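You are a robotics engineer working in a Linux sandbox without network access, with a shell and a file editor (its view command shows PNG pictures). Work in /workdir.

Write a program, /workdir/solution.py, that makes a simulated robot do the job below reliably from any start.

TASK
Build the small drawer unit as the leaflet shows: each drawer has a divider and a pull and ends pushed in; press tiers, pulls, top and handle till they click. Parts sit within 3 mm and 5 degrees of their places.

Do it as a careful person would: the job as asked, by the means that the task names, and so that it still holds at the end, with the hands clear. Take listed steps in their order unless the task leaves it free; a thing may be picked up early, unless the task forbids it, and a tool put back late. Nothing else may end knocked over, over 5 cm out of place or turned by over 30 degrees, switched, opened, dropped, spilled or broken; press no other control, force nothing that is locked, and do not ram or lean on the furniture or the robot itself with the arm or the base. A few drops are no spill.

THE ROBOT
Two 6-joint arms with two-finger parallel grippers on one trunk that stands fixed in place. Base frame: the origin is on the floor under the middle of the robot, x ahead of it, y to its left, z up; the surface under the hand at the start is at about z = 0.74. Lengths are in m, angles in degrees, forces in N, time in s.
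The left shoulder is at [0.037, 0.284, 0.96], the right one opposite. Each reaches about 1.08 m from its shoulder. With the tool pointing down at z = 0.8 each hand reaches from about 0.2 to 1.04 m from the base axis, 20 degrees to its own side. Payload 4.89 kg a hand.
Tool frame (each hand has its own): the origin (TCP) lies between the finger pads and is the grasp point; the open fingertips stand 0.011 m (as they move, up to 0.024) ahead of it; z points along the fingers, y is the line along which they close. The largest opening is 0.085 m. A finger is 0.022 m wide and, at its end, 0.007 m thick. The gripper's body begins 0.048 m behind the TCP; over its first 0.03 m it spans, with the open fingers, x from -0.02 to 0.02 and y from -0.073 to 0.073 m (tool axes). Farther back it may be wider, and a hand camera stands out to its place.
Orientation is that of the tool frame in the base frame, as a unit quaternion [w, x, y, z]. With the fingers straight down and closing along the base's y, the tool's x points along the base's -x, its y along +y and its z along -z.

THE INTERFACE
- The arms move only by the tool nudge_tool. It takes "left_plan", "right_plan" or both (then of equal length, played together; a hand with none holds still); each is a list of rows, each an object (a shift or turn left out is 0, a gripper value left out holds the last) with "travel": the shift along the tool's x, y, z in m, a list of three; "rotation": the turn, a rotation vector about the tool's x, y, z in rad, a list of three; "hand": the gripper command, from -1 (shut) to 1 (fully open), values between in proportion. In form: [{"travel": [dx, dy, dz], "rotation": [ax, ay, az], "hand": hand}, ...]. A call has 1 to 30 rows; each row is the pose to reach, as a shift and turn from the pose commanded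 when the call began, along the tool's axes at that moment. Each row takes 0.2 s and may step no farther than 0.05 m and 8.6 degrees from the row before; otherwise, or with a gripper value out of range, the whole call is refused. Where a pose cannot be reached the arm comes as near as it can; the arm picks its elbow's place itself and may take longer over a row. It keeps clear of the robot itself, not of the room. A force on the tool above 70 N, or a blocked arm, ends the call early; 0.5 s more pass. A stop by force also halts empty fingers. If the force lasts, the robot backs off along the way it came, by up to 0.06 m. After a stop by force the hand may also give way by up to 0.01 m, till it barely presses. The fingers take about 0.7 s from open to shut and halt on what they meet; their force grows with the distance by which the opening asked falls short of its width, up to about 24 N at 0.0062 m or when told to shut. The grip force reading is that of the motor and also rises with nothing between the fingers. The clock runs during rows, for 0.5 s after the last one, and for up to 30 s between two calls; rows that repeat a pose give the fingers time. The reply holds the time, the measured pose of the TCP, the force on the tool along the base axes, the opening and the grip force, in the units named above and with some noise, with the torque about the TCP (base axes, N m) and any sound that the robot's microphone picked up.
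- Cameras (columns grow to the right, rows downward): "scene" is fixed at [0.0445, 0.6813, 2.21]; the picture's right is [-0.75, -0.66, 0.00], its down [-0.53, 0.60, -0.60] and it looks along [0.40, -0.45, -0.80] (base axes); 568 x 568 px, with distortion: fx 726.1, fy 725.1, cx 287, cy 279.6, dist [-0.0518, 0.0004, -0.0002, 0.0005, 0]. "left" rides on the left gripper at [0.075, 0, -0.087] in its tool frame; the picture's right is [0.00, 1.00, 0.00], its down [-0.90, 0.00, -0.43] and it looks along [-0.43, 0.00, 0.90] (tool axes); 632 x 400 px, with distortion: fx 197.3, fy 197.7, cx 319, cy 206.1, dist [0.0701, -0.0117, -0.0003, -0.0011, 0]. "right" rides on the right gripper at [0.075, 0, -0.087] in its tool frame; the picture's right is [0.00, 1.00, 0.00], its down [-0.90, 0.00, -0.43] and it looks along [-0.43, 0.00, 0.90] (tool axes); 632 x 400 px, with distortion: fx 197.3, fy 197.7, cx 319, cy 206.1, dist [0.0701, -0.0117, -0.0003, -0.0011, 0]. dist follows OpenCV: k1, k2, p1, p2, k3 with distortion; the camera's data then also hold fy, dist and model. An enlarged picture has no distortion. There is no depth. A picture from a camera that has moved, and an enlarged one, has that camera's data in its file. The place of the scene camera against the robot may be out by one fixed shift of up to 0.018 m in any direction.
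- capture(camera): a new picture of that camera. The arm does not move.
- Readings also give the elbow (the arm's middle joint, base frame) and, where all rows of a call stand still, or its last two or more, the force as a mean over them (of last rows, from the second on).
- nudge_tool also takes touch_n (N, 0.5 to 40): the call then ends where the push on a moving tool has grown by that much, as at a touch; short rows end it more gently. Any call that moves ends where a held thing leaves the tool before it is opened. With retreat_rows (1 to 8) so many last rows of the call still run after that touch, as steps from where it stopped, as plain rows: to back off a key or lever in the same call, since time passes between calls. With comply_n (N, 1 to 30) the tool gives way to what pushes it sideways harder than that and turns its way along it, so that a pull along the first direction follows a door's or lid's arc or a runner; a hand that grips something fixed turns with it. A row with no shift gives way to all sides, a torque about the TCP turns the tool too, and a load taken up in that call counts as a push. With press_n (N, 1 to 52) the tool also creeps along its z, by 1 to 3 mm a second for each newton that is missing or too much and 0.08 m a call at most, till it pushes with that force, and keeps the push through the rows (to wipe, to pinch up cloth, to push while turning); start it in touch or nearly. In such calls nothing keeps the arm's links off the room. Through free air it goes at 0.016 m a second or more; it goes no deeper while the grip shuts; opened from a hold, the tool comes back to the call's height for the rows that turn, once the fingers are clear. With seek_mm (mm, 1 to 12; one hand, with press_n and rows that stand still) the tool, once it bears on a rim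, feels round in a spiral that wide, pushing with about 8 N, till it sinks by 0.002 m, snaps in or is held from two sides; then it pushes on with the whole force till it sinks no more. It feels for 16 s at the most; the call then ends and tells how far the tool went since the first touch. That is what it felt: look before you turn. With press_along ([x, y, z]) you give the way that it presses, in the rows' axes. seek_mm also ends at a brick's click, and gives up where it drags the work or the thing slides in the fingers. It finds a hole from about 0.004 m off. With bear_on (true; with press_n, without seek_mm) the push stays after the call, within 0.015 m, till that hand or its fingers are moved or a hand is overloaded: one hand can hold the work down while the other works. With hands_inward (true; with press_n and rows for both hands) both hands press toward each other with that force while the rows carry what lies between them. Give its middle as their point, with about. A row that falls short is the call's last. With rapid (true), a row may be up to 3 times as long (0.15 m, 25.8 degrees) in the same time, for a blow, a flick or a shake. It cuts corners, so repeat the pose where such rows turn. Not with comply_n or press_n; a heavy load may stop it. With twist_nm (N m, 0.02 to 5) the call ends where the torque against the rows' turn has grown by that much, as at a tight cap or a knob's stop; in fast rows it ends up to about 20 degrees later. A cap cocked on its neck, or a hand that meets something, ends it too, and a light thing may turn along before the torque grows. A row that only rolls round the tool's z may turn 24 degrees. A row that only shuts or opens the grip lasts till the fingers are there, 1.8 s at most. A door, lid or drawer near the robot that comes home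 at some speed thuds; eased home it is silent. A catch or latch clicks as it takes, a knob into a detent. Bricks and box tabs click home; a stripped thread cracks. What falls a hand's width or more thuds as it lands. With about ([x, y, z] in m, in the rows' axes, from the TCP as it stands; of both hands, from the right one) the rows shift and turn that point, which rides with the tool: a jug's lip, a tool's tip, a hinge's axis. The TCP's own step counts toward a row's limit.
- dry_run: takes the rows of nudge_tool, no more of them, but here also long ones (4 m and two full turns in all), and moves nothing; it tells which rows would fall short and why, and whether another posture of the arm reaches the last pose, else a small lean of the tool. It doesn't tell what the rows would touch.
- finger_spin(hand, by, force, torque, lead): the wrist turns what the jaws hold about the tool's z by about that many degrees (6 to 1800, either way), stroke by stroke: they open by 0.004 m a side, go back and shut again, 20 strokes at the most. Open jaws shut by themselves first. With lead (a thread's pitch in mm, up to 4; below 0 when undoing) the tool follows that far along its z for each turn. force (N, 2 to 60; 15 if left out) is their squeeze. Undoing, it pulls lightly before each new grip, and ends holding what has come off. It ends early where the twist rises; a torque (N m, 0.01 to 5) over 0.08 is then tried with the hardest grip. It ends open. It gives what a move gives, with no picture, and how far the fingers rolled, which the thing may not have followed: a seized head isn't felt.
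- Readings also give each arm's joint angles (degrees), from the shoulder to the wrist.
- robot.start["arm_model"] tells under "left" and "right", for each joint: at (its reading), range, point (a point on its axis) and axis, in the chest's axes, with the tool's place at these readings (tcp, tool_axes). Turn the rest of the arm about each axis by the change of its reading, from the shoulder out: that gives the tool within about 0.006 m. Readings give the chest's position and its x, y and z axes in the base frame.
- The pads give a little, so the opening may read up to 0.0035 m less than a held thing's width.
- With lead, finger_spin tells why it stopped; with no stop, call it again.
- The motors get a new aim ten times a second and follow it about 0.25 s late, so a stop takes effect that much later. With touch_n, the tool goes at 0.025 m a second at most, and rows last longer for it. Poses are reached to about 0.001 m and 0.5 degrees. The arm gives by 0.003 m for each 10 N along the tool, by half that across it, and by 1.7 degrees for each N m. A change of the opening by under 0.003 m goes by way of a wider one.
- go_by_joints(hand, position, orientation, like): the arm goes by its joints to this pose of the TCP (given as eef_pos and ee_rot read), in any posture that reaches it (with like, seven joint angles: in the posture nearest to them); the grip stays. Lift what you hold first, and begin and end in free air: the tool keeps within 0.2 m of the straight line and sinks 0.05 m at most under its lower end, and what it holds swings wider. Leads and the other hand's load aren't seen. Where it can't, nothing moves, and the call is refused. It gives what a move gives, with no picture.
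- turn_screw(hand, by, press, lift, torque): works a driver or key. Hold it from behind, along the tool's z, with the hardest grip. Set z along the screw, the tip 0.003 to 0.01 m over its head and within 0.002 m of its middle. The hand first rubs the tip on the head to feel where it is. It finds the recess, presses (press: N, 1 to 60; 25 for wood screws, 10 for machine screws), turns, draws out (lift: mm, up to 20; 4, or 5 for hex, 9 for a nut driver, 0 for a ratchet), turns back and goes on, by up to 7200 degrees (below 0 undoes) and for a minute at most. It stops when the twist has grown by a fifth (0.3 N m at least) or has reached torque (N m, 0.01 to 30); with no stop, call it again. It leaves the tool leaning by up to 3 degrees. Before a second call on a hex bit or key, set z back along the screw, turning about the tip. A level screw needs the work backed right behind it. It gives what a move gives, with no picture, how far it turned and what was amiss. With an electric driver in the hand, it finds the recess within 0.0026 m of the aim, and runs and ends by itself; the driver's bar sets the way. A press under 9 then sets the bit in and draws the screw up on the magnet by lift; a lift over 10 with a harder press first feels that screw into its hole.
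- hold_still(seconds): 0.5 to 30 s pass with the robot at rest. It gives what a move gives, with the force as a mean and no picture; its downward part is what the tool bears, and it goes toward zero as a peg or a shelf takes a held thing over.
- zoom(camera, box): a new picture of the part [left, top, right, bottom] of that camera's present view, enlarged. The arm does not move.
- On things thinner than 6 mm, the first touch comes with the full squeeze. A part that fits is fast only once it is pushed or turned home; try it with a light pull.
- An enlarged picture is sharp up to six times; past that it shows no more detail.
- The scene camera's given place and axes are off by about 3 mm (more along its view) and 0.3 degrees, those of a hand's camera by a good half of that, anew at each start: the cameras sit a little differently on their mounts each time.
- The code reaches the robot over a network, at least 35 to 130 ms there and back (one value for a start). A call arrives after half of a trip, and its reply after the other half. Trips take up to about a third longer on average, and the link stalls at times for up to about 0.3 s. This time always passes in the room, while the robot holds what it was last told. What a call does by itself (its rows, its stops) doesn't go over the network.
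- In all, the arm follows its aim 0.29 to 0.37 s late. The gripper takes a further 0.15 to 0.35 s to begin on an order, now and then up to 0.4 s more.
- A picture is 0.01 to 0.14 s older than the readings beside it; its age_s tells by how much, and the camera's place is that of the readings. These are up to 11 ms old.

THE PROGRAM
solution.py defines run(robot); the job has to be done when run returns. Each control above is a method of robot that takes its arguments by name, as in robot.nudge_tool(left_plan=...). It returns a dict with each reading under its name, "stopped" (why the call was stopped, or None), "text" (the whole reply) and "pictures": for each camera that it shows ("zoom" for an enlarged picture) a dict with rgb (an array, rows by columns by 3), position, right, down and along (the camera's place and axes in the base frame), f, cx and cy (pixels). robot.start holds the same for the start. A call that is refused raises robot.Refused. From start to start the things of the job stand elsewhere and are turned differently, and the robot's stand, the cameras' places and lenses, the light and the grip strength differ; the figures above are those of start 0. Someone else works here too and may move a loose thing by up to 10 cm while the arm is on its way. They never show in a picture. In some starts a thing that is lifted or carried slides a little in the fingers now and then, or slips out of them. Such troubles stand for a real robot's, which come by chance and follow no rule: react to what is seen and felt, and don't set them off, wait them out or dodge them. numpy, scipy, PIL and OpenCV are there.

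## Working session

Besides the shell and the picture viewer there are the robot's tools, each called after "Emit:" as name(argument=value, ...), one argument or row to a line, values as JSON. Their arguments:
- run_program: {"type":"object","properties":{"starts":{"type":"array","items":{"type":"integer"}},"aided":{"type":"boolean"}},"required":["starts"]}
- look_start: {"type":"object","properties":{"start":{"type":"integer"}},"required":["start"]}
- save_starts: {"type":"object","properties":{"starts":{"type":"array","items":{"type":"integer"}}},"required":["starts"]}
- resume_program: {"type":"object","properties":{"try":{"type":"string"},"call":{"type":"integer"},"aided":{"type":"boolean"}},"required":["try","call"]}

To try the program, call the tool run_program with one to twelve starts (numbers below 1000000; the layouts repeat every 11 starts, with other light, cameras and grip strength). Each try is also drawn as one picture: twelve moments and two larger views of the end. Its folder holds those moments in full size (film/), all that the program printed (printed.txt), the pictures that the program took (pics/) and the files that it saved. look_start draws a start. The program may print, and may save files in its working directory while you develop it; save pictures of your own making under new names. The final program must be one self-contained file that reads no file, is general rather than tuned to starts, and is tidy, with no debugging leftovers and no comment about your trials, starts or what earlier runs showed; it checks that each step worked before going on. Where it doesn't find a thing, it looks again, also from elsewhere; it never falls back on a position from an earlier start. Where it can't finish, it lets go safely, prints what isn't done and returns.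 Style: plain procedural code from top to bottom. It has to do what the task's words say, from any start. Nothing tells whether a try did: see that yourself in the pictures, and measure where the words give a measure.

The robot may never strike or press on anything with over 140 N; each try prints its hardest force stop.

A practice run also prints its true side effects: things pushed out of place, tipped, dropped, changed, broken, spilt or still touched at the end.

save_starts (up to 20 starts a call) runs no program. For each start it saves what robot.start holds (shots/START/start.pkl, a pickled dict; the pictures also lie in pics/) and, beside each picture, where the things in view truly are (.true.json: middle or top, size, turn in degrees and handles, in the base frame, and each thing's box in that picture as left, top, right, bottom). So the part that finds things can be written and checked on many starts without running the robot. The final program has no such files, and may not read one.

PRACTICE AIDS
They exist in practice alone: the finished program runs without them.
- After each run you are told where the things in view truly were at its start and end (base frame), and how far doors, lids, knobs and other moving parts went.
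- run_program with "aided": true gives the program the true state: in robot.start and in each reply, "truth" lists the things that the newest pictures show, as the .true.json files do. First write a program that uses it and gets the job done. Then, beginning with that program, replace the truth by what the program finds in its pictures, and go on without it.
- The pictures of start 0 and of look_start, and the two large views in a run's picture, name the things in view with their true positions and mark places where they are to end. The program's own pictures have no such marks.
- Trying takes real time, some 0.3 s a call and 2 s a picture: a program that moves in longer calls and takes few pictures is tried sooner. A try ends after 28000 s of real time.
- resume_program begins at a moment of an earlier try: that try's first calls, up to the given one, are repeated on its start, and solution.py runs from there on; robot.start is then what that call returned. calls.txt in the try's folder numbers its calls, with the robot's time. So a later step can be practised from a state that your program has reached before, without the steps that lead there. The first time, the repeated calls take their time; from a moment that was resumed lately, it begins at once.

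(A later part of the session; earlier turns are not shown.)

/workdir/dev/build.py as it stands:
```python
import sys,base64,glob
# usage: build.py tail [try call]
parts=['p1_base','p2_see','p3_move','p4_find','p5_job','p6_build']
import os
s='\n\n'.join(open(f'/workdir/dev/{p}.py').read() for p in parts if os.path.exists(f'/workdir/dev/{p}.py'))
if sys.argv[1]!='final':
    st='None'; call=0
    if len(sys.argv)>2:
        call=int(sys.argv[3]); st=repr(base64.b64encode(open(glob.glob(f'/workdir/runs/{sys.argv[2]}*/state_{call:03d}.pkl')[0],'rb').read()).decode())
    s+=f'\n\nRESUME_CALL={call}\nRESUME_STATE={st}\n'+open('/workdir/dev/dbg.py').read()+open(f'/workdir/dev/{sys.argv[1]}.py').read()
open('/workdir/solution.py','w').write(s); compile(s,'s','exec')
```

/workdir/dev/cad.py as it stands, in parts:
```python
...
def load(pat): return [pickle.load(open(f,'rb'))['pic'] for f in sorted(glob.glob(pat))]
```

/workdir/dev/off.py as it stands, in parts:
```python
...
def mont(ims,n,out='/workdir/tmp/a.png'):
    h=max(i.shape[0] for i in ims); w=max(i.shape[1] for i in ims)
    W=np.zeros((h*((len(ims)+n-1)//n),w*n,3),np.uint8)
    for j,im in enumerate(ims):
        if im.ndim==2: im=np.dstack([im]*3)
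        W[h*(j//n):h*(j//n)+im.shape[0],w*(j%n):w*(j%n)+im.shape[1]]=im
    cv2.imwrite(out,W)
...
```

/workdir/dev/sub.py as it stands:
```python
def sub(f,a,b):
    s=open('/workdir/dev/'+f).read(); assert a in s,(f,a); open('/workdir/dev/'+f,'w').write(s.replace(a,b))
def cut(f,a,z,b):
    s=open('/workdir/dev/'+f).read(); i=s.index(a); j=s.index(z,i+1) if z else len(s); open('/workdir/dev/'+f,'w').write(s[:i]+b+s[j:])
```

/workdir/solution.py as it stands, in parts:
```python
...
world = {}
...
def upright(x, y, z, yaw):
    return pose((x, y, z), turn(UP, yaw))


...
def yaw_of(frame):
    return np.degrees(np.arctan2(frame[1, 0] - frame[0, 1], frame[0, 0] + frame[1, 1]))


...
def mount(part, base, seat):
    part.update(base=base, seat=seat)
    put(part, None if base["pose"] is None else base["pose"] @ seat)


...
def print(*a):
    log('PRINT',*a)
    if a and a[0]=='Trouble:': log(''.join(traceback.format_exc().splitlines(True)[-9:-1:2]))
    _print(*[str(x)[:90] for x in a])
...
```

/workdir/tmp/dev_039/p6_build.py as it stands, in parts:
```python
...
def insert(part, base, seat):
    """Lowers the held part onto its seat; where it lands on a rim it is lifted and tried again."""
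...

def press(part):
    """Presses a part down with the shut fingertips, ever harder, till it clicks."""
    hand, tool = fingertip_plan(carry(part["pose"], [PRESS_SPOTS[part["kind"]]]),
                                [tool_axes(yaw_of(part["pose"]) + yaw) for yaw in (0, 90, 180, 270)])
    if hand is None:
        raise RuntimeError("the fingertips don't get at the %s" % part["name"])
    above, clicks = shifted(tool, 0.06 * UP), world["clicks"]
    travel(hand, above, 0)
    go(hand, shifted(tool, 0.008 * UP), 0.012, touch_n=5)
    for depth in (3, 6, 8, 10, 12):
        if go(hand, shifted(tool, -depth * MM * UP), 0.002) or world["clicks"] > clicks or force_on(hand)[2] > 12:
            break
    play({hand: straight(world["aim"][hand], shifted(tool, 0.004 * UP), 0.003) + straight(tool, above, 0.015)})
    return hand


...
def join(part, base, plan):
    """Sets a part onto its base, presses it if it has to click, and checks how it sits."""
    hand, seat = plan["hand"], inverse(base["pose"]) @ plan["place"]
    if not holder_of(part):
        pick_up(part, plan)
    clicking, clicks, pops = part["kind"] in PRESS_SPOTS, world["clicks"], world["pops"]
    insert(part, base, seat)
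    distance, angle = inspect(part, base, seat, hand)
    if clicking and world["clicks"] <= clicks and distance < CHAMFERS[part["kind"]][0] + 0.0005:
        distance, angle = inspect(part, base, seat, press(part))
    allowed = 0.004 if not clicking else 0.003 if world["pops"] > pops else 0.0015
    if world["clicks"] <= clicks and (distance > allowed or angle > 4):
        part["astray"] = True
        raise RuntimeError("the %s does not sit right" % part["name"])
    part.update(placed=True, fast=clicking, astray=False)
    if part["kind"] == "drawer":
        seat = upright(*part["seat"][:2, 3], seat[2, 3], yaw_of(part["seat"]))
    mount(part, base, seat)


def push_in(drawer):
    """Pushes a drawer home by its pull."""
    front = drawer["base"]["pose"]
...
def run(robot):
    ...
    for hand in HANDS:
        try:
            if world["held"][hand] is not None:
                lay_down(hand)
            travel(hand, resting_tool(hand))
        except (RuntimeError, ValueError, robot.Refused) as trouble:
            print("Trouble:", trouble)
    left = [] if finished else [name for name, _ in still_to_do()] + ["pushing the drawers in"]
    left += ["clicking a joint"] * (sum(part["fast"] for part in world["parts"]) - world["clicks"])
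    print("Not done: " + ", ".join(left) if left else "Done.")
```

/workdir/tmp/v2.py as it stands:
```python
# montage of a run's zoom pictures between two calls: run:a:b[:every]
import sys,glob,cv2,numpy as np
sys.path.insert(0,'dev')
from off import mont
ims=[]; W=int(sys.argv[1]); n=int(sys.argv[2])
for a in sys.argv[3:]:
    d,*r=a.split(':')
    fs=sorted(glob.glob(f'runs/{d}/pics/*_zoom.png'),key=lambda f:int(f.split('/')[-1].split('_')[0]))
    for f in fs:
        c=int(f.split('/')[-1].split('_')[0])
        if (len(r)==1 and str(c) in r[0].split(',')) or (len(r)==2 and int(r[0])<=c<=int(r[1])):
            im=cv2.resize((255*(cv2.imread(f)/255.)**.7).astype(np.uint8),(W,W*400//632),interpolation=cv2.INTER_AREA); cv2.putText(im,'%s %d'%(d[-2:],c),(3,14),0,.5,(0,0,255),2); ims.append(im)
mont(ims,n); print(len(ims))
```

View /workdir/tmp/b.png

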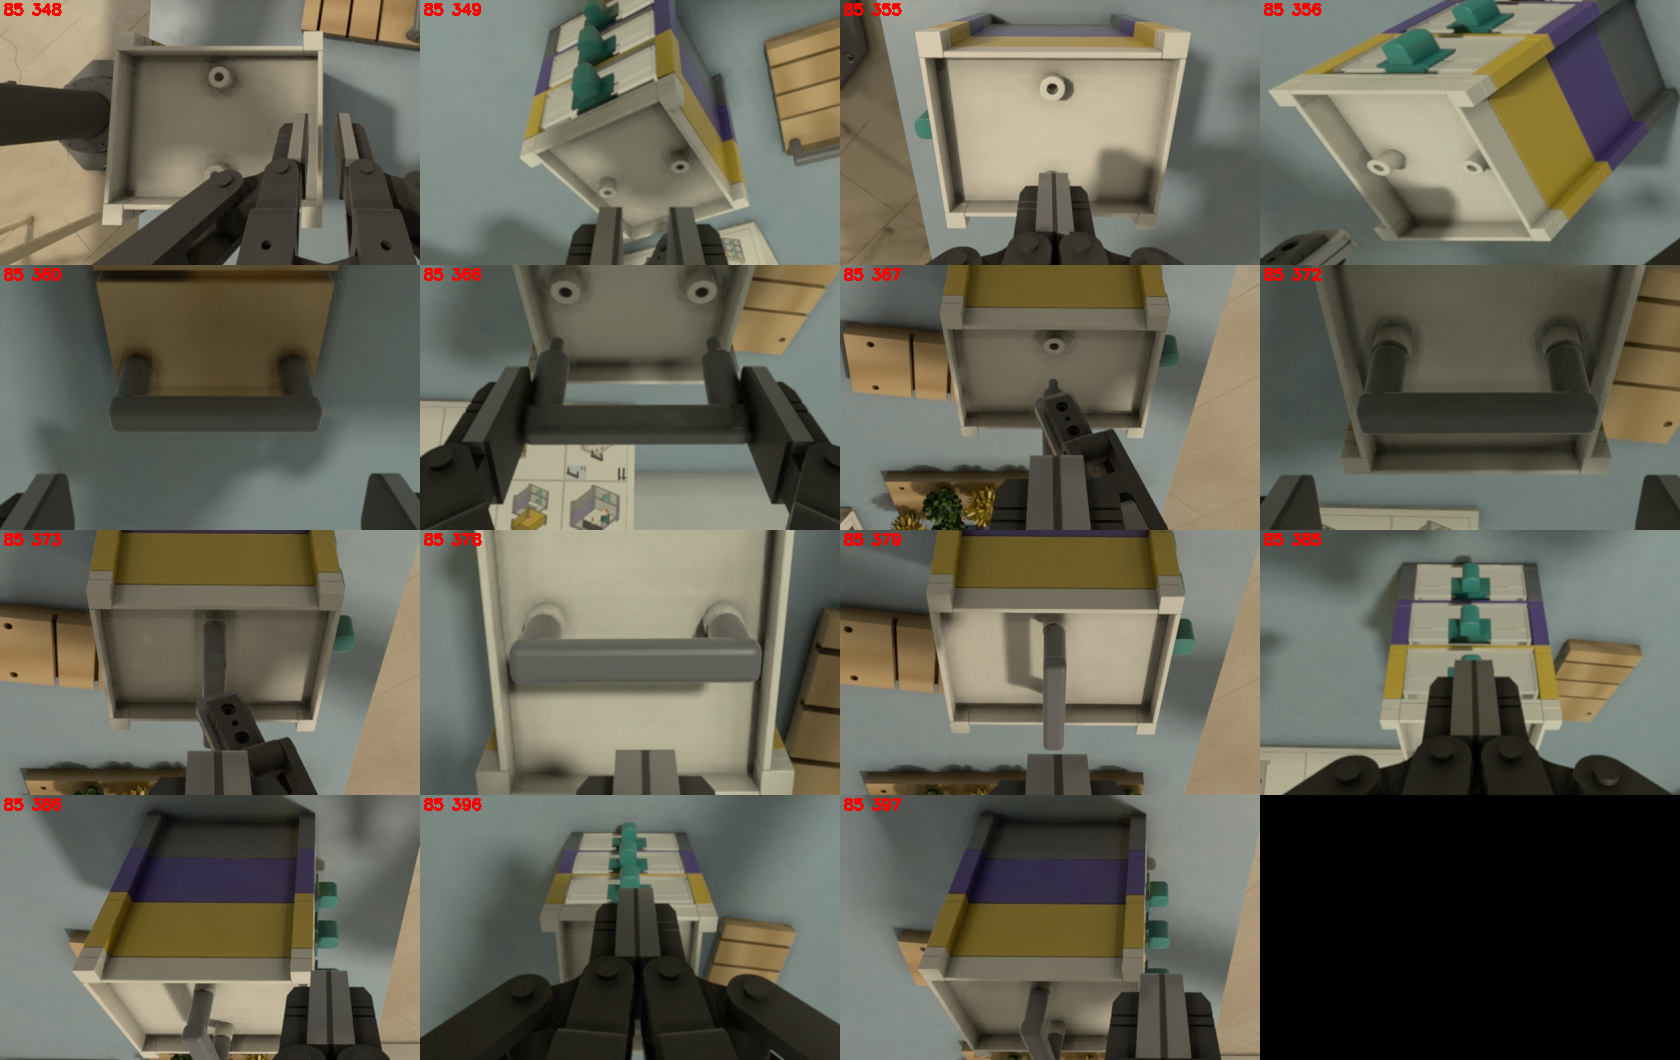

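```bash
cd /workdir && for f in $(grep -l ">> push_in" runs/0[234]*/log.txt); do echo "== $f"; grep -A5 ">> push_in" $f | grep -E "push_in|touch_n': 6" | sed 's/STOP:stopped in row \([0-9]*\).*commanded pose/STOP\1/' | cut -c1-150; done | head -90; sed -n 783,806p runs/032_start46/log.txt | sed 's/STOP:stopped in row \([0-9]*\).*commanded pose/STOP\1/' | cut -c1-170; sed -n 360,386p runs/035_start67/log.txt | sed 's/STOP:stopped in row \([0-9]*\).*commanded pose/STOP\1/'| cut -c1-170; python tmp/v2.py 800 2 039_start85:385,386,396,397; cp tmp/a.png tmp/b.png
```

```text
== runs/020_start11/log.txt
>> push_in ('drawer 2', [1.1, -10.1, 3.0, 0.0, 0.0, -0.28])
#341 t767.4 l[16] [642.5, -10.1, 867.2] F[-0.9, 0.1, 0.8] o0.0 {'touch_n': 6}  
>> push_in ('drawer 3', [-0.5, -3.9, 3.0, 0.0, 0.0, 0.03])
#345 t777.2 l[13] [642.8, -9.1, 780.0] F[-1.7, 0.2, 0.1] o0.0 {'touch_n': 6}  
== runs/021_start14/log.txt
>> push_in ('drawer 2', [0.2, -2.5, 3.0, 0.0, 0.0, 0.14])
#335 t703.5 l[12] [602.4, 32.4, 867.7] F[-1.7, 0.5, -0.4] o0.0 {'touch_n': 6}  
>> push_in ('drawer 3', [0.5, -2.3, 3.0, 0.0, 0.0, 0.27])
#339 t712.8 l[12] [601.1, 32.1, 780.0] F[-0.3, -0.2, -0.4] o0.0 {'touch_n': 6}  
>> push_in ('drawer 3', [0.6, -2.3, 3.0, 0.0, 0.0, 0.08])
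#349 t740.1 l[12] [605.5, 31.0, 780.8] F[-1.7, 0.2, -0.1] o0.0 {'touch_n': 6}  
== runs/021_start18/log.txt
>> push_in ('drawer 1', [0.1, -2.3, 3.0, 0.0, 0.0, 0.12])
#286 t613.4 l[12] [641.2, 7.6, 780.3] F[-0.5, 0.3, 0.0] o0.0 {'touch_n': 6}  
== runs/021_start20/log.txt
>> push_in ('drawer 2', [-0.8, -2.7, 3.0, 0.0, 0.0, -0.2])
#378 t926.3 l[12] [627.5, -41.3, 780.4] F[-1.5, -0.4, -0.3] o0.0 {'touch_n': 6}  
== runs/022_start19/log.txt
>> push_in ('drawer 1', [0.2, -2.3, 3.0, 0.0, 0.0, 0.19])
#293 t654.2 l[12] [697.6, 0.7, 779.7] F[-1.4, 0.4, -0.4] o0.1 {'touch_n': 6}  
>> push_in ('drawer 2', [0.5, -2.2, 3.0, 0.0, 0.0, 0.2])
#297 t663.5 l[12] [697.9, -0.2, 867.2] F[-0.8, 0.7, -0.4] o0.1 {'touch_n': 6}  
== runs/022_start21/log.txt
>> push_in ('drawer 1', [-0.2, -2.1, 3.0, 0.0, 0.0, -0.19])
#295 t657.1 l[12] [623.2, -42.3, 823.6] F[-0.9, -1.3, 0.8] o0.0 {'touch_n': 6}  
>> push_in ('drawer 3', [0.0, -2.0, 3.0, 0.0, 0.0, -0.06])
#299 t666.1 l[12] [624.5, -43.7, 866.1] F[-1.1, -0.5, -0.3] o0.0 {'touch_n': 6}  
== runs/022_start23/log.txt
>> push_in ('drawer 1', [0.2, -1.9, 3.0, 0.0, 0.0, 0.03])
#314 t724.9 l[12] [642.2, -22.2, 868.3] F[-1.5, -0.1, -0.5] o0.0 {'touch_n': 6}  
>> push_in ('drawer 3', [0.2, -2.1, 3.0, 0.0, 0.0, 0.2])
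#318 t734.2 l[12] [641.6, -22.9, 780.7] F[0.0, -0.7, 0.5] o0.0 {'touch_n': 6}  
== runs/022_start24/log.txt
>> push_in ('drawer 1', [0.0, -3.3, 3.0, 0.0, 0.0, 0.16])
#288 t662.9 l[13] [692.1, -40.0, 779.8] F[-1.8, 0.3, 0.1] o0.2 {'touch_n': 6}  
>> push_in ('drawer 2', [0.1, -4.8, 3.0, 0.0, 0.0, 0.11])
#292 t672.5 l[13] [693.1, -40.2, 824.1] F[-1.0, 0.2, 0.0] o0.2 {'touch_n': 6}  
>> push_in ('drawer 3', [0.2, -2.0, 3.0, 0.0, 0.0, 0.08])
#296 t682.4 l[12] [692.8, -39.2, 868.7] F[-0.1, -0.4, 0.2] o0.2 {'touch_n': 6}  
>> push_in ('drawer 2', [0.3, -2.1, 3.0, 0.0, 0.0, -0.08])
#306 t713.1 l[12] [696.8, -41.0, 823.7] F[-1.6, -0.3, -0.3] o0.2 {'touch_n': 6}  
== runs/022_start26/log.txt
>> push_in ('drawer 1', [0.1, -2.0, 3.0, 0.0, 0.0, 0.14])
#297 t646.5 l[12] [631.9, -33.7, 868.5] F[-0.9, -0.4, 0.8] o0.0 {'touch_n': 6}  
>> push_in ('drawer 2', [-0.2, -2.0, 3.0, 0.0, 0.0, -0.04])
#301 t656.0 l[12] [632.2, -33.5, 779.6] F[-0.1, 0.2, 0.0] o0.0 {'touch_n': 6}  
== runs/022_start27/log.txt
>> push_in ('drawer 2', [0.0, -2.4, 3.0, 0.0, 0.0, -0.12])
#295 t681.9 l[12] [645.1, -60.0, 780.2] F[-1.1, 0.0, 0.1] o0.2 {'touch_n': 6}  
>> push_in ('drawer 3', [0.2, -2.1, 3.0, 0.0, 0.0, -0.06])
#299 t691.4 l[12] [646.5, -59.1, 823.1] F[-0.3, -0.6, 0.7] o0.2 {'touch_n': 6}  
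>> push_in ('drawer 1', [-0.2, -2.0, 3.0, 0.0, 0.0, 0.03])
#309 t722.1 l[12] [650.6, -60.1, 869.1] F[-1.5, 0.1, 0.7] o0.2 {'touch_n': 6}  
== runs/024_start7/log.txt
>> push_in ('drawer 3', [-0.1, -2.0, 3.0, 0.0, 0.0, -0.04])
#751 t1817.5 l[12] [644.5, 6.3, 868.0] F[-1.5, 0.1, -0.7] o0.0 {'touch_n': 6}  
== runs/025_start15/log.txt
>> push_in ('drawer 1', [0.3, -3.1, 3.0, 0.0, 0.0, -0.02])
#332 t788.4 l[13] [640.4, -29.9, 825.0] F[-1.2, -0.3, 1.4] o0.1 {'touch_n': 6}  
>> push_in ('drawer 3', [-0.0, -2.9, 3.0, 0.0, 0.0, -0.13])
#336 t797.8 l[12] [640.3, -29.3, 781.2] F[0.0, -0.1, -0.1] o0.1 {'touch_n': 6}  
== runs/025_start28/log.txt
>> push_in ('drawer 1', [0.3, -2.0, 3.0, 0.0, 0.0, 0.13])
#461 t1036.2 l[12] [641.3, 38.4, 824.4] F[-2.0, -1.7, 0.0] o0.3 {'touch_n': 6}  
>> push_in ('drawer 3', [0.2, -2.3, 3.0, 0.0, 0.0, -0.01])
#471 t1065.4 l[12] [647.1, 38.5, 780.9] F[-0.9, -0.5, 0.8] o0.3 {'touch_n': 6}  
>> push_in ('drawer 2', [-0.1, -2.4, 3.0, 0.0, 0.0, -0.05])
#481 t1094.3 l[12] [650.8, 37.8, 870.4] F[-1.0, -0.9, -0.1] o0.3 {'touch_n': 6}  
== runs/025_start31/log.txt
>> push_in ('drawer 1', [0.4, -2.4, 3.0, 0.0, 0.0, 0.15])
#355 t798.8 l[12] [630.5, -40.9, 825.1] F[-0.8, 0.2, 0.5] o0.2 {'touch_n': 6}  
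>> push_in ('drawer 2', [0.5, -3.1, 3.0, 0.0, 0.0, 0.22])
#359 t807.7 l[12] [630.2, -40.3, 781.0] F[-1.2, -0.1, 0.3] o0.2 {'touch_n': 6}  
>> push_in ('drawer 3', [0.2, -3.0, 3.0, 0.0, 0.0, 0.09])
#363 t817.1 l[13] [631.1, -39.2, 869.1] F[-0.8, -0.1, 0.4] o0.2 {'touch_n': 6}  
== runs/025_start32/log.txt
>> push_in ('drawer 1', [0.4, -2.0, 3.0, 0.0, 0.0, 0.22])
#334 t760.8 l[12] [620.3, -44.8, 824.1] F[-1.2, 0.2, -0.4] o0.2 {'touch_n': 6}  
>> push_in ('drawer 2', [0.3, -2.2, 3.0, 0.0, 0.0, 0.16])
#338 t770.1 l[12] [620.2, -44.4, 780.6] F[-1.3, -0.8, -1.1] o0.2 {'touch_n': 6}  
== runs/025_start33/log.txt
>> push_in ('drawer 2', [0.1, -2.1, 3.0, 0.0, 0.0, 0.04])
#323 t751.1 l[12] [640.7, -24.1, 780.2] F[-1.4, -0.6, -0.3] o0.0 {'touch_n': 6}  
>> push_in ('drawer 3', [-0.1, -2.0, 3.0, 0.0, 0.0, -0.09])
#327 t760.5 l[12] [641.8, -23.8, 825.6] F[-0.9, 1.0, 0.3] o0.0 {'touch_n': 6}  
>> push_in ('drawer 1', [-0.0, -2.0, 3.0, 0.0, 0.0, 0.1])
#338 t793.9 l[12] [645.5, -23.2, 868.1] F[-0.7, -0.1, -0.7] o0.0 {'touch_n': 6}  
>> push_in ('drawer 2', [-0.0, -2.1, 3.0, 0.0, 0.0, -0.01])
#342 t803.4 l[12] [645.5, -24.2, 780.8] F[-1.2, 0.0, 0.1] o0.0 {'touch_n': 6}  
#493 t1027.7 l[30] [788.5, -25.7, 951.5] F[-0.1, -0.1, -0.3] o73.0 {'touch_n': 6}  
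#494 t1030.3 l[10] [793.7, -40.1, 925.1] F[-0.3, 0.0, 0.2] o73.0 {'touch_n': 6}  
<< guide [0.1, 0.1, -0.5, 0.38, -0.15, 0.02]
#495 t1032.0 l[7] [793.9, -40.5, 920.0] F[0.0, -0.4, -0.1] o73.0 {'touch_n': 3} STOP5 now li 
<< guide [0.5, 0.3, 10.4, 0.38, -0.15, -0.1]
#496 t1034.6 l[7] [794.0, -40.3, 913.0] F[-0.2, 0.8, 0.2] o73.0 {'touch_n': 9} STOP7 now li heard: snap, pop
<< guide [0.3, 0.5, 3.4, 0.61, -0.15, -0.1]
#497 t1035.9 l[1] [794.1, -40.3, 913.1] F[-0.2, -0.1, 0.1] o82.8   
#498 t1037.8 l[6] [793.4, -40.2, 955.0] F[-0.8, -0.1, 0.2] o82.8   
  fit113 grey tier+purple tier+yellow tier+top tray ['l', 'r'] e0.74 c0.81 [408, 1236] [-0.5, 0.4, 0.5, 0.0, 0.0, -0.06]
  fit114 handle ['l', 'r'] e0.71 c1.00 [217, 180] [-0.2, -0.5, 1.6, 0.39, -0.62, 0.21]
<< inspect ('handle', [0.4, -0.0, 1.6, 0.62, 0.39, 0.21])
>> press handle
#501 t1041.9 l[15] [599.7, 400.4, 1060.4] F[0.2, 0.4, -0.3] o82.8   
#502 t1044.2 r[8] [795.5, -39.6, 1001.8] F[0.3, -0.5, 0.2] o0.0   
#503 t1047.0 r[5] [795.4, -39.6, 950.7] F[0.1, 0.2, -1.2] o0.0 {'touch_n': 5}  
#504 t1049.1 r[7] [794.8, -40.0, 941.4] F[-1.3, -0.4, 4.0] o0.0   
#505 t1050.4 r[3] [794.8, -40.0, 941.4] F[-0.4, -0.7, 8.8] o0.0   
#506 t1051.9 r[4] [794.8, -40.0, 941.4] F[-3.6, -0.8, 16.4] o0.0   
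#507 t1053.4 r[4] [794.8, -40.0, 941.3] F[-3.5, -1.8, 25.4] o0.0   
#508 t1056.7 r[13] [794.9, -40.0, 1002.4] F[0.0, -0.4, -1.1] o0.0   
  fit115 grey tier+purple tier+yellow tier+top tray ['r', 'l'] e0.56 c0.81 [376, 1023] [1.6, 0.1, 0.4, 0.0, 0.0, -0.13]
  fit116 handle ['r', 'l'] e0.75 c1.00 [181, 202] [0.2, 0.3, 1.9, -0.2, 0.33, 0.05]
<< inspect ('handle', [-0.3, 0.0, 1.9, -0.33, -0.2, 0.05])
  fit83 drawer 2 ['r', 'l'] e0.30 c0.72 [151, 140] [0.4, 22.9, 0.2, 0.0, 0.0, 0.05]
  fit84 drawer 2 ['r', 'l'] e0.17 c0.77 [70, 109] [-0.6, -16.3, 0.4, 0.0, 0.0, 0.01]
  fit85 drawer 2 ['r', 'l'] e0.16 c0.77 [70, 93] [-0.5, -12.7, 0.2, 0.0, 0.0, 0.1]
#226 t473.6 r[7] [675.2, -13.6, 899.7] F[0.2, 0.1, 0.0] o23.9 {'touch_n': 6}  
<< guide [0.1, -0.6, -0.6, 0.15, 0.01, -0.18]
#227 t476.5 r[10] [675.9, -14.4, 878.1] F[-0.1, -0.8, -0.1] o23.9 {'touch_n': 3} STOP10 now  heard: snap
<< guide [0.9, 0.1, 2.8, 0.07, -0.07, -0.19]
#228 t477.8 r[1] [675.8, -14.4, 878.2] F[-0.1, -0.1, -0.2] o35.5   heard: pop
#229 t479.4 r[4] [675.6, -14.4, 904.9] F[-0.2, 0.5, -0.4] o35.5   
  fit86 grey tier+purple tier+yellow tier ['r', 'l'] e0.70 c0.79 [254, 1067] [0.1, 0.2, -0.1, 0.0, 0.0, -0.15]
  fit87 drawer 2 ['r', 'l'] e0.50 c0.79 [166, 222] [0.5, -0.1, 0.8, 0.0, 0.0, 0.07]
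  fit88 drawer 2 ['r', 'l'] e0.50 c0.79 [167, 216] [0.5, 3.6, 0.7, 0.0, 0.0, 0.09]
  fit89 drawer 2 ['r', 'l'] e0.51 c0.82 [181, 188] [-0.7, 15.8, 0.3, 0.0, 0.0, -0.27]
  fit90 drawer 2 ['r', 'l'] e0.44 c0.70 [173, 171] [-0.8, 24.9, 0.5, 0.0, 0.0, -0.1]
  fit91 drawer 2 ['r', 'l'] e0.17 c0.69 [91, 59] [-0.7, -1.7, 0.4, 0.0, 0.0, -0.01]
  fit92 drawer 2 ['r', 'l'] e0.16 c0.73 [70, 87] [-0.7, -3.8, 0.4, 0.0, 0.0, 0.1]
  fit93 pull 3 ['r', 'l'] e0.74 c0.81 [402, 254] [0.1, 1.2, 0.6, -0.76, -2.31, -0.2]
<< inspect ('pull 3', [-1.1, 0.5, 0.6, 2.31, -0.74, -0.2])
>> press pull 3
#232 t481.7 r[4] [682.0, -21.5, 951.7] F[0.4, 0.8, 0.4] o0.0   
#233 t484.6 r[5] [682.4, -20.4, 898.8] F[-0.1, -0.5, -0.2] o0.0 {'touch_n': 5}  
#234 t486.7 r[7] [682.4, -20.1, 891.1] F[0.9, -0.5, 6.4] o0.0   heard: snap
#235 t489.1 r[8] [682.6, -21.7, 950.7] F[-0.8, -0.7, 0.1] o0.0   
  fit94 grey tier+purple tier+yellow tier ['r', 'l'] e0.70 c0.76 [148, 1061] [0.1, 0.1, 0.1, 0.0, 0.0, 0.0]
  fit95 drawer 2 ['r', 'l'] e0.60 c0.81 [230, 225] [-0.5, -0.2, 0.6, 0.0, 0.0, 0.1]
  fit96 pull 3 ['r', 'l'] e0.74 c0.84 [409, 299] [-0.0, 0.2, 1.6, -0.57, 0.61, 0.25]
<< inspect ('pull 3', [-0.1, -0.1, 1.6, -0.6, -0.58, 0.25])
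4
```

View /workdir/tmp/b.png

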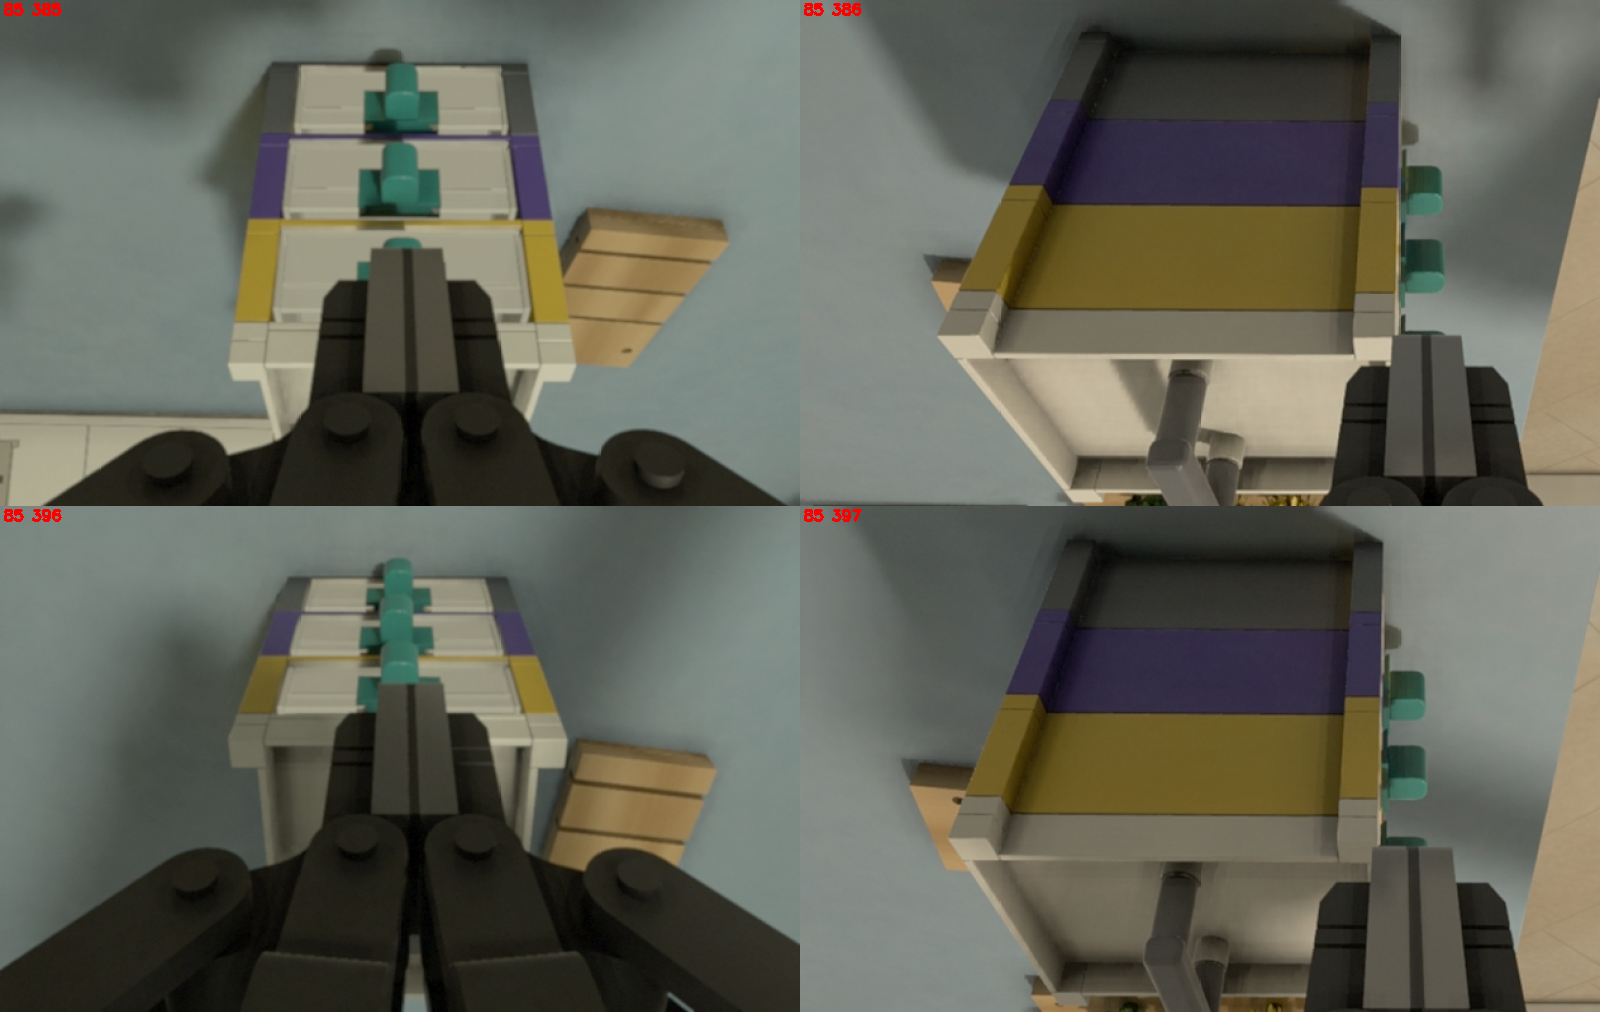

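```bash
cd /workdir; cat > tmp/v4.py <<'E'
import sys,glob,cv2,json,numpy as np
sys.path.insert(0,'dev')
from off import mont
ims=[]
for d,x,y in (('039_start85',.804,-.007),('040_start85',.798,-.005)):
    fs=sorted(glob.glob(f'runs/{d}/pics/*_zoom.json'))[-8:]
    for f in fs:
        j=json.load(open(f)); im=cv2.imread(f[:-4]+'png')
        for s in (-1,1):
            v=np.array([x,y+s*.03,.884])-np.array(j['position']); z=v@j['along']; c=np.array([v@j['right'],v@j['down']])/z*j['f']+(j['cx'],j['cy'])
            k=220/(0.034*j['f']/z); M=np.array([[k,0,110-k*c[0]],[0,k,110-k*c[1]]])
            o=(255*(cv2.warpAffine(im,M,(220,220),flags=cv2.INTER_CUBIC)/255.)**.6).astype(np.uint8); cv2.putText(o,d[:3]+' '+f.split('/')[-1][:3],(3,14),0,.5,(0,0,255),2); ims.append(o)
mont(ims,8)
E
python tmp/v4.py; grep -n -A22 "^def let_go" dev/*.py; grep -n -A8 "dry_run" dev/p1_base.py dev/p3_move.py | head -40; grep -n "listen(\|note(" dev/p*.py
```

```text
dev/p5_job.py:83:def let_go(hand):
dev/p5_job.py-84-    part = world["held"][hand]
dev/p5_job.py-85-    if np.linalg.norm(force_on(hand)) > 2.5:
dev/p5_job.py-86-        go(hand, tool_at(hand), 0.004)
dev/p5_job.py-87-    world["held"][hand] = None
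dev/p5_job.py-88-    set_fingers(hand, max(part["grasp"]["opening"], min(FULL_OPENING, opening_of(hand) + 0.008)))
dev/p5_job.py-89-    if go(hand, within_reach(hand, lifted(part, part["pose"], world["aim"][hand])), 0.01):
dev/p5_job.py-90-        raise RuntimeError("the hand could not draw back from the %s" % part["name"])
dev/p5_job.py-91-
dev/p5_job.py-92-
dev/p5_job.py-93-def hand_over(part, plan):
dev/p5_job.py-94-    """Passes a part from one hand to the other in the air."""
dev/p5_job.py-95-    giver, second = plan["hand"], plan["second"]
dev/p5_job.py-96-    taker = OTHER[giver]
dev/p5_job.py-97-    if not holder_of(part):
dev/p5_job.py-98-        pick_up(part, plan)
dev/p5_job.py-99-    first, offer = part["grasp"], plan["place"] @ inverse(part["grip"])
dev/p5_job.py-100-    travel(giver, offer)
dev/p5_job.py-101-    travel(taker, plan["place"] @ second["tool"] @ pose(-0.15 * UP), second["opening"])
dev/p5_job.py-102-    if apart(world["aim"][giver], offer)[0] > 0.01 or go(taker, world["aim"][taker] @ pose(0.08 * UP), 0.02):
dev/p5_job.py-103-        raise RuntimeError("the hands could not meet")
dev/p5_job.py-104-    refit_in_hand(giver, [look(hand, [part]) for hand in HANDS])
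dev/p5_job.py-105-    tool = part["pose"] @ second["tool"]
dev/p1_base.py:355:def listen(reply):
dev/p1_base.py:362:def note(reply):
dev/p1_base.py:367:    listen(reply)
dev/p1_base.py:391:        note(world["robot"].nudge_tool(**plans, **options))
dev/p2_see.py:11:    listen(reply)
```

View /workdir/tmp/a.png

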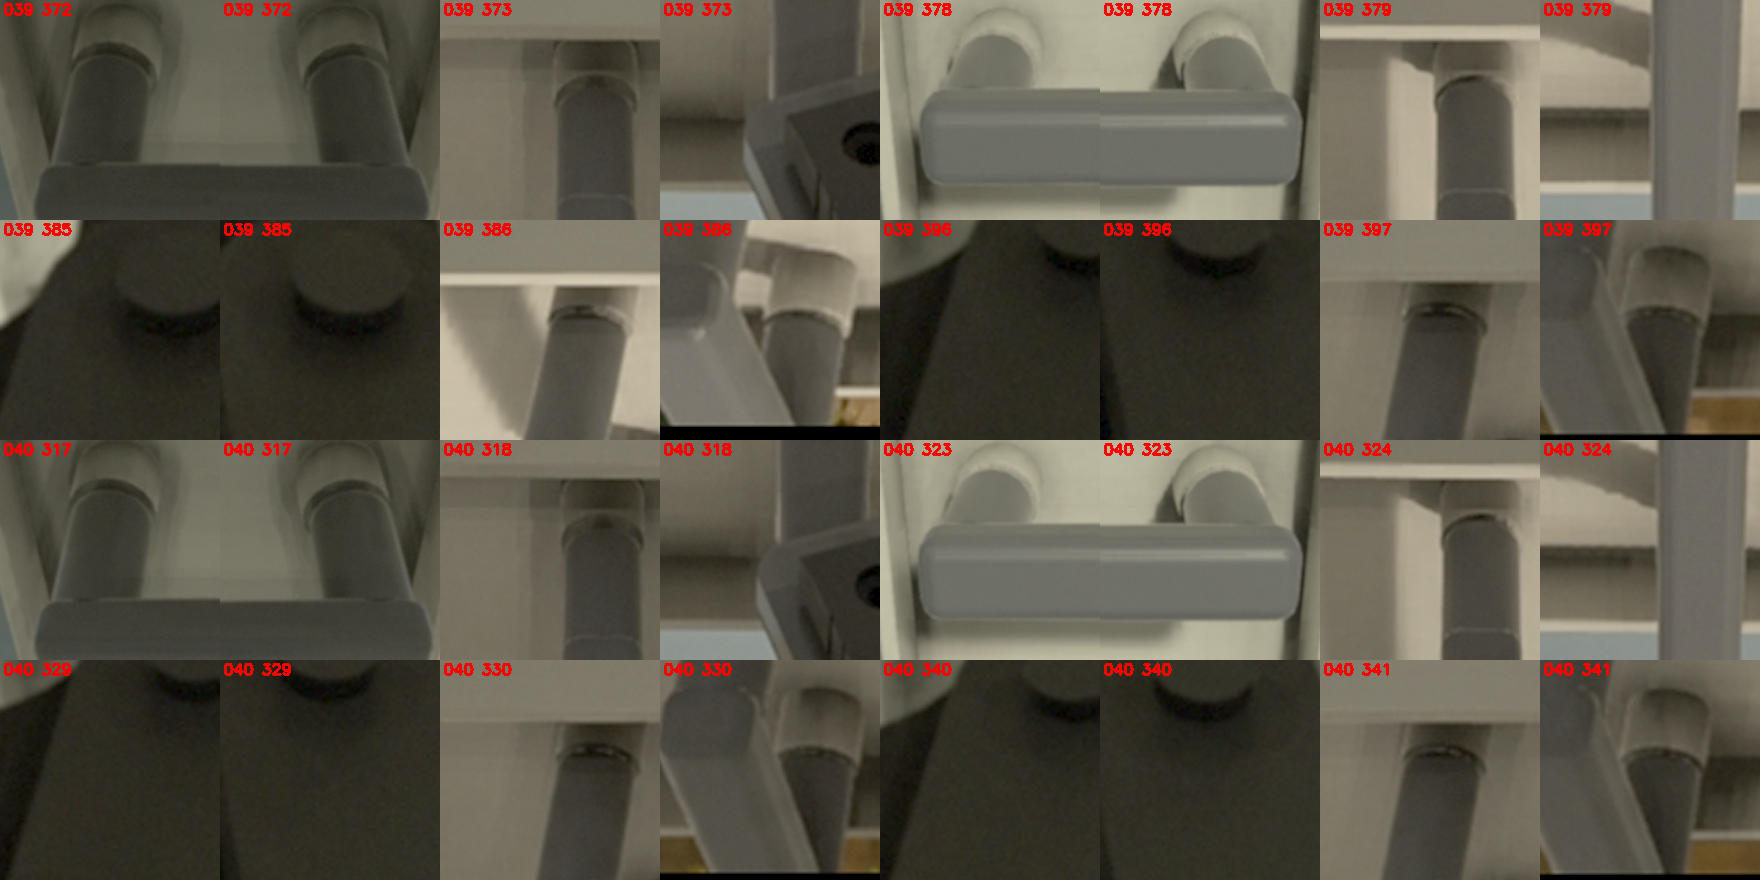

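```bash
cd /workdir && cat > tmp/ed.py <<'E'
import sys; sys.path.insert(0,'dev')
from sub import *
sub('p6_build.py','''def press(part):
''','''def open_joints():
    """How many of the joints made so far have not clicked, or have popped open since."""
    return sum(part["fast"] for part in world["parts"]) - world["clicks"]


def press(part):
''')
sub('p6_build.py','''        seat = upright(*part["seat"][:2, 3], seat[2, 3], yaw_of(part["seat"]))
    mount(part, base, seat)
''','''        seat = upright(*part["seat"][:2, 3], seat[2, 3], yaw_of(part["seat"]))
    mount(part, base, seat)
    if clicking and part["kind"] != "pull" and open_joints() > 0:
        print("Trouble: a joint is open, so the %s is pressed again" % part["name"])
        press(part)
''')
sub('p6_build.py','''(sum(part["fast"] for part in world["parts"]) - world["clicks"])
    print''','''open_joints()
    print''')
E
python tmp/ed.py && python dev/build.py final && python tmp/lint.py; diff tmp/dev_039/solution.py solution.py; mkdir -p tmp/dev_041 && cp solution.py dev/p*.py tmp/dev_041/
```

```text
unused ['run']
2248 lines
1985a1986,1990
> def open_joints():
>     """How many of the joints made so far have not clicked, or have popped open since."""
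>     return sum(part["fast"] for part in world["parts"]) - world["clicks"]
> 
> 
2036a2042,2044
>     if clicking and part["kind"] != "pull" and open_joints() > 0:
>         print("Trouble: a joint is open, so the %s is pressed again" % part["name"])
>         press(part)
2238c2246
<     left += ["clicking a joint"] * (sum(part["fast"] for part in world["parts"]) - world["clicks"])
---
>     left += ["clicking a joint"] * open_joints()
```

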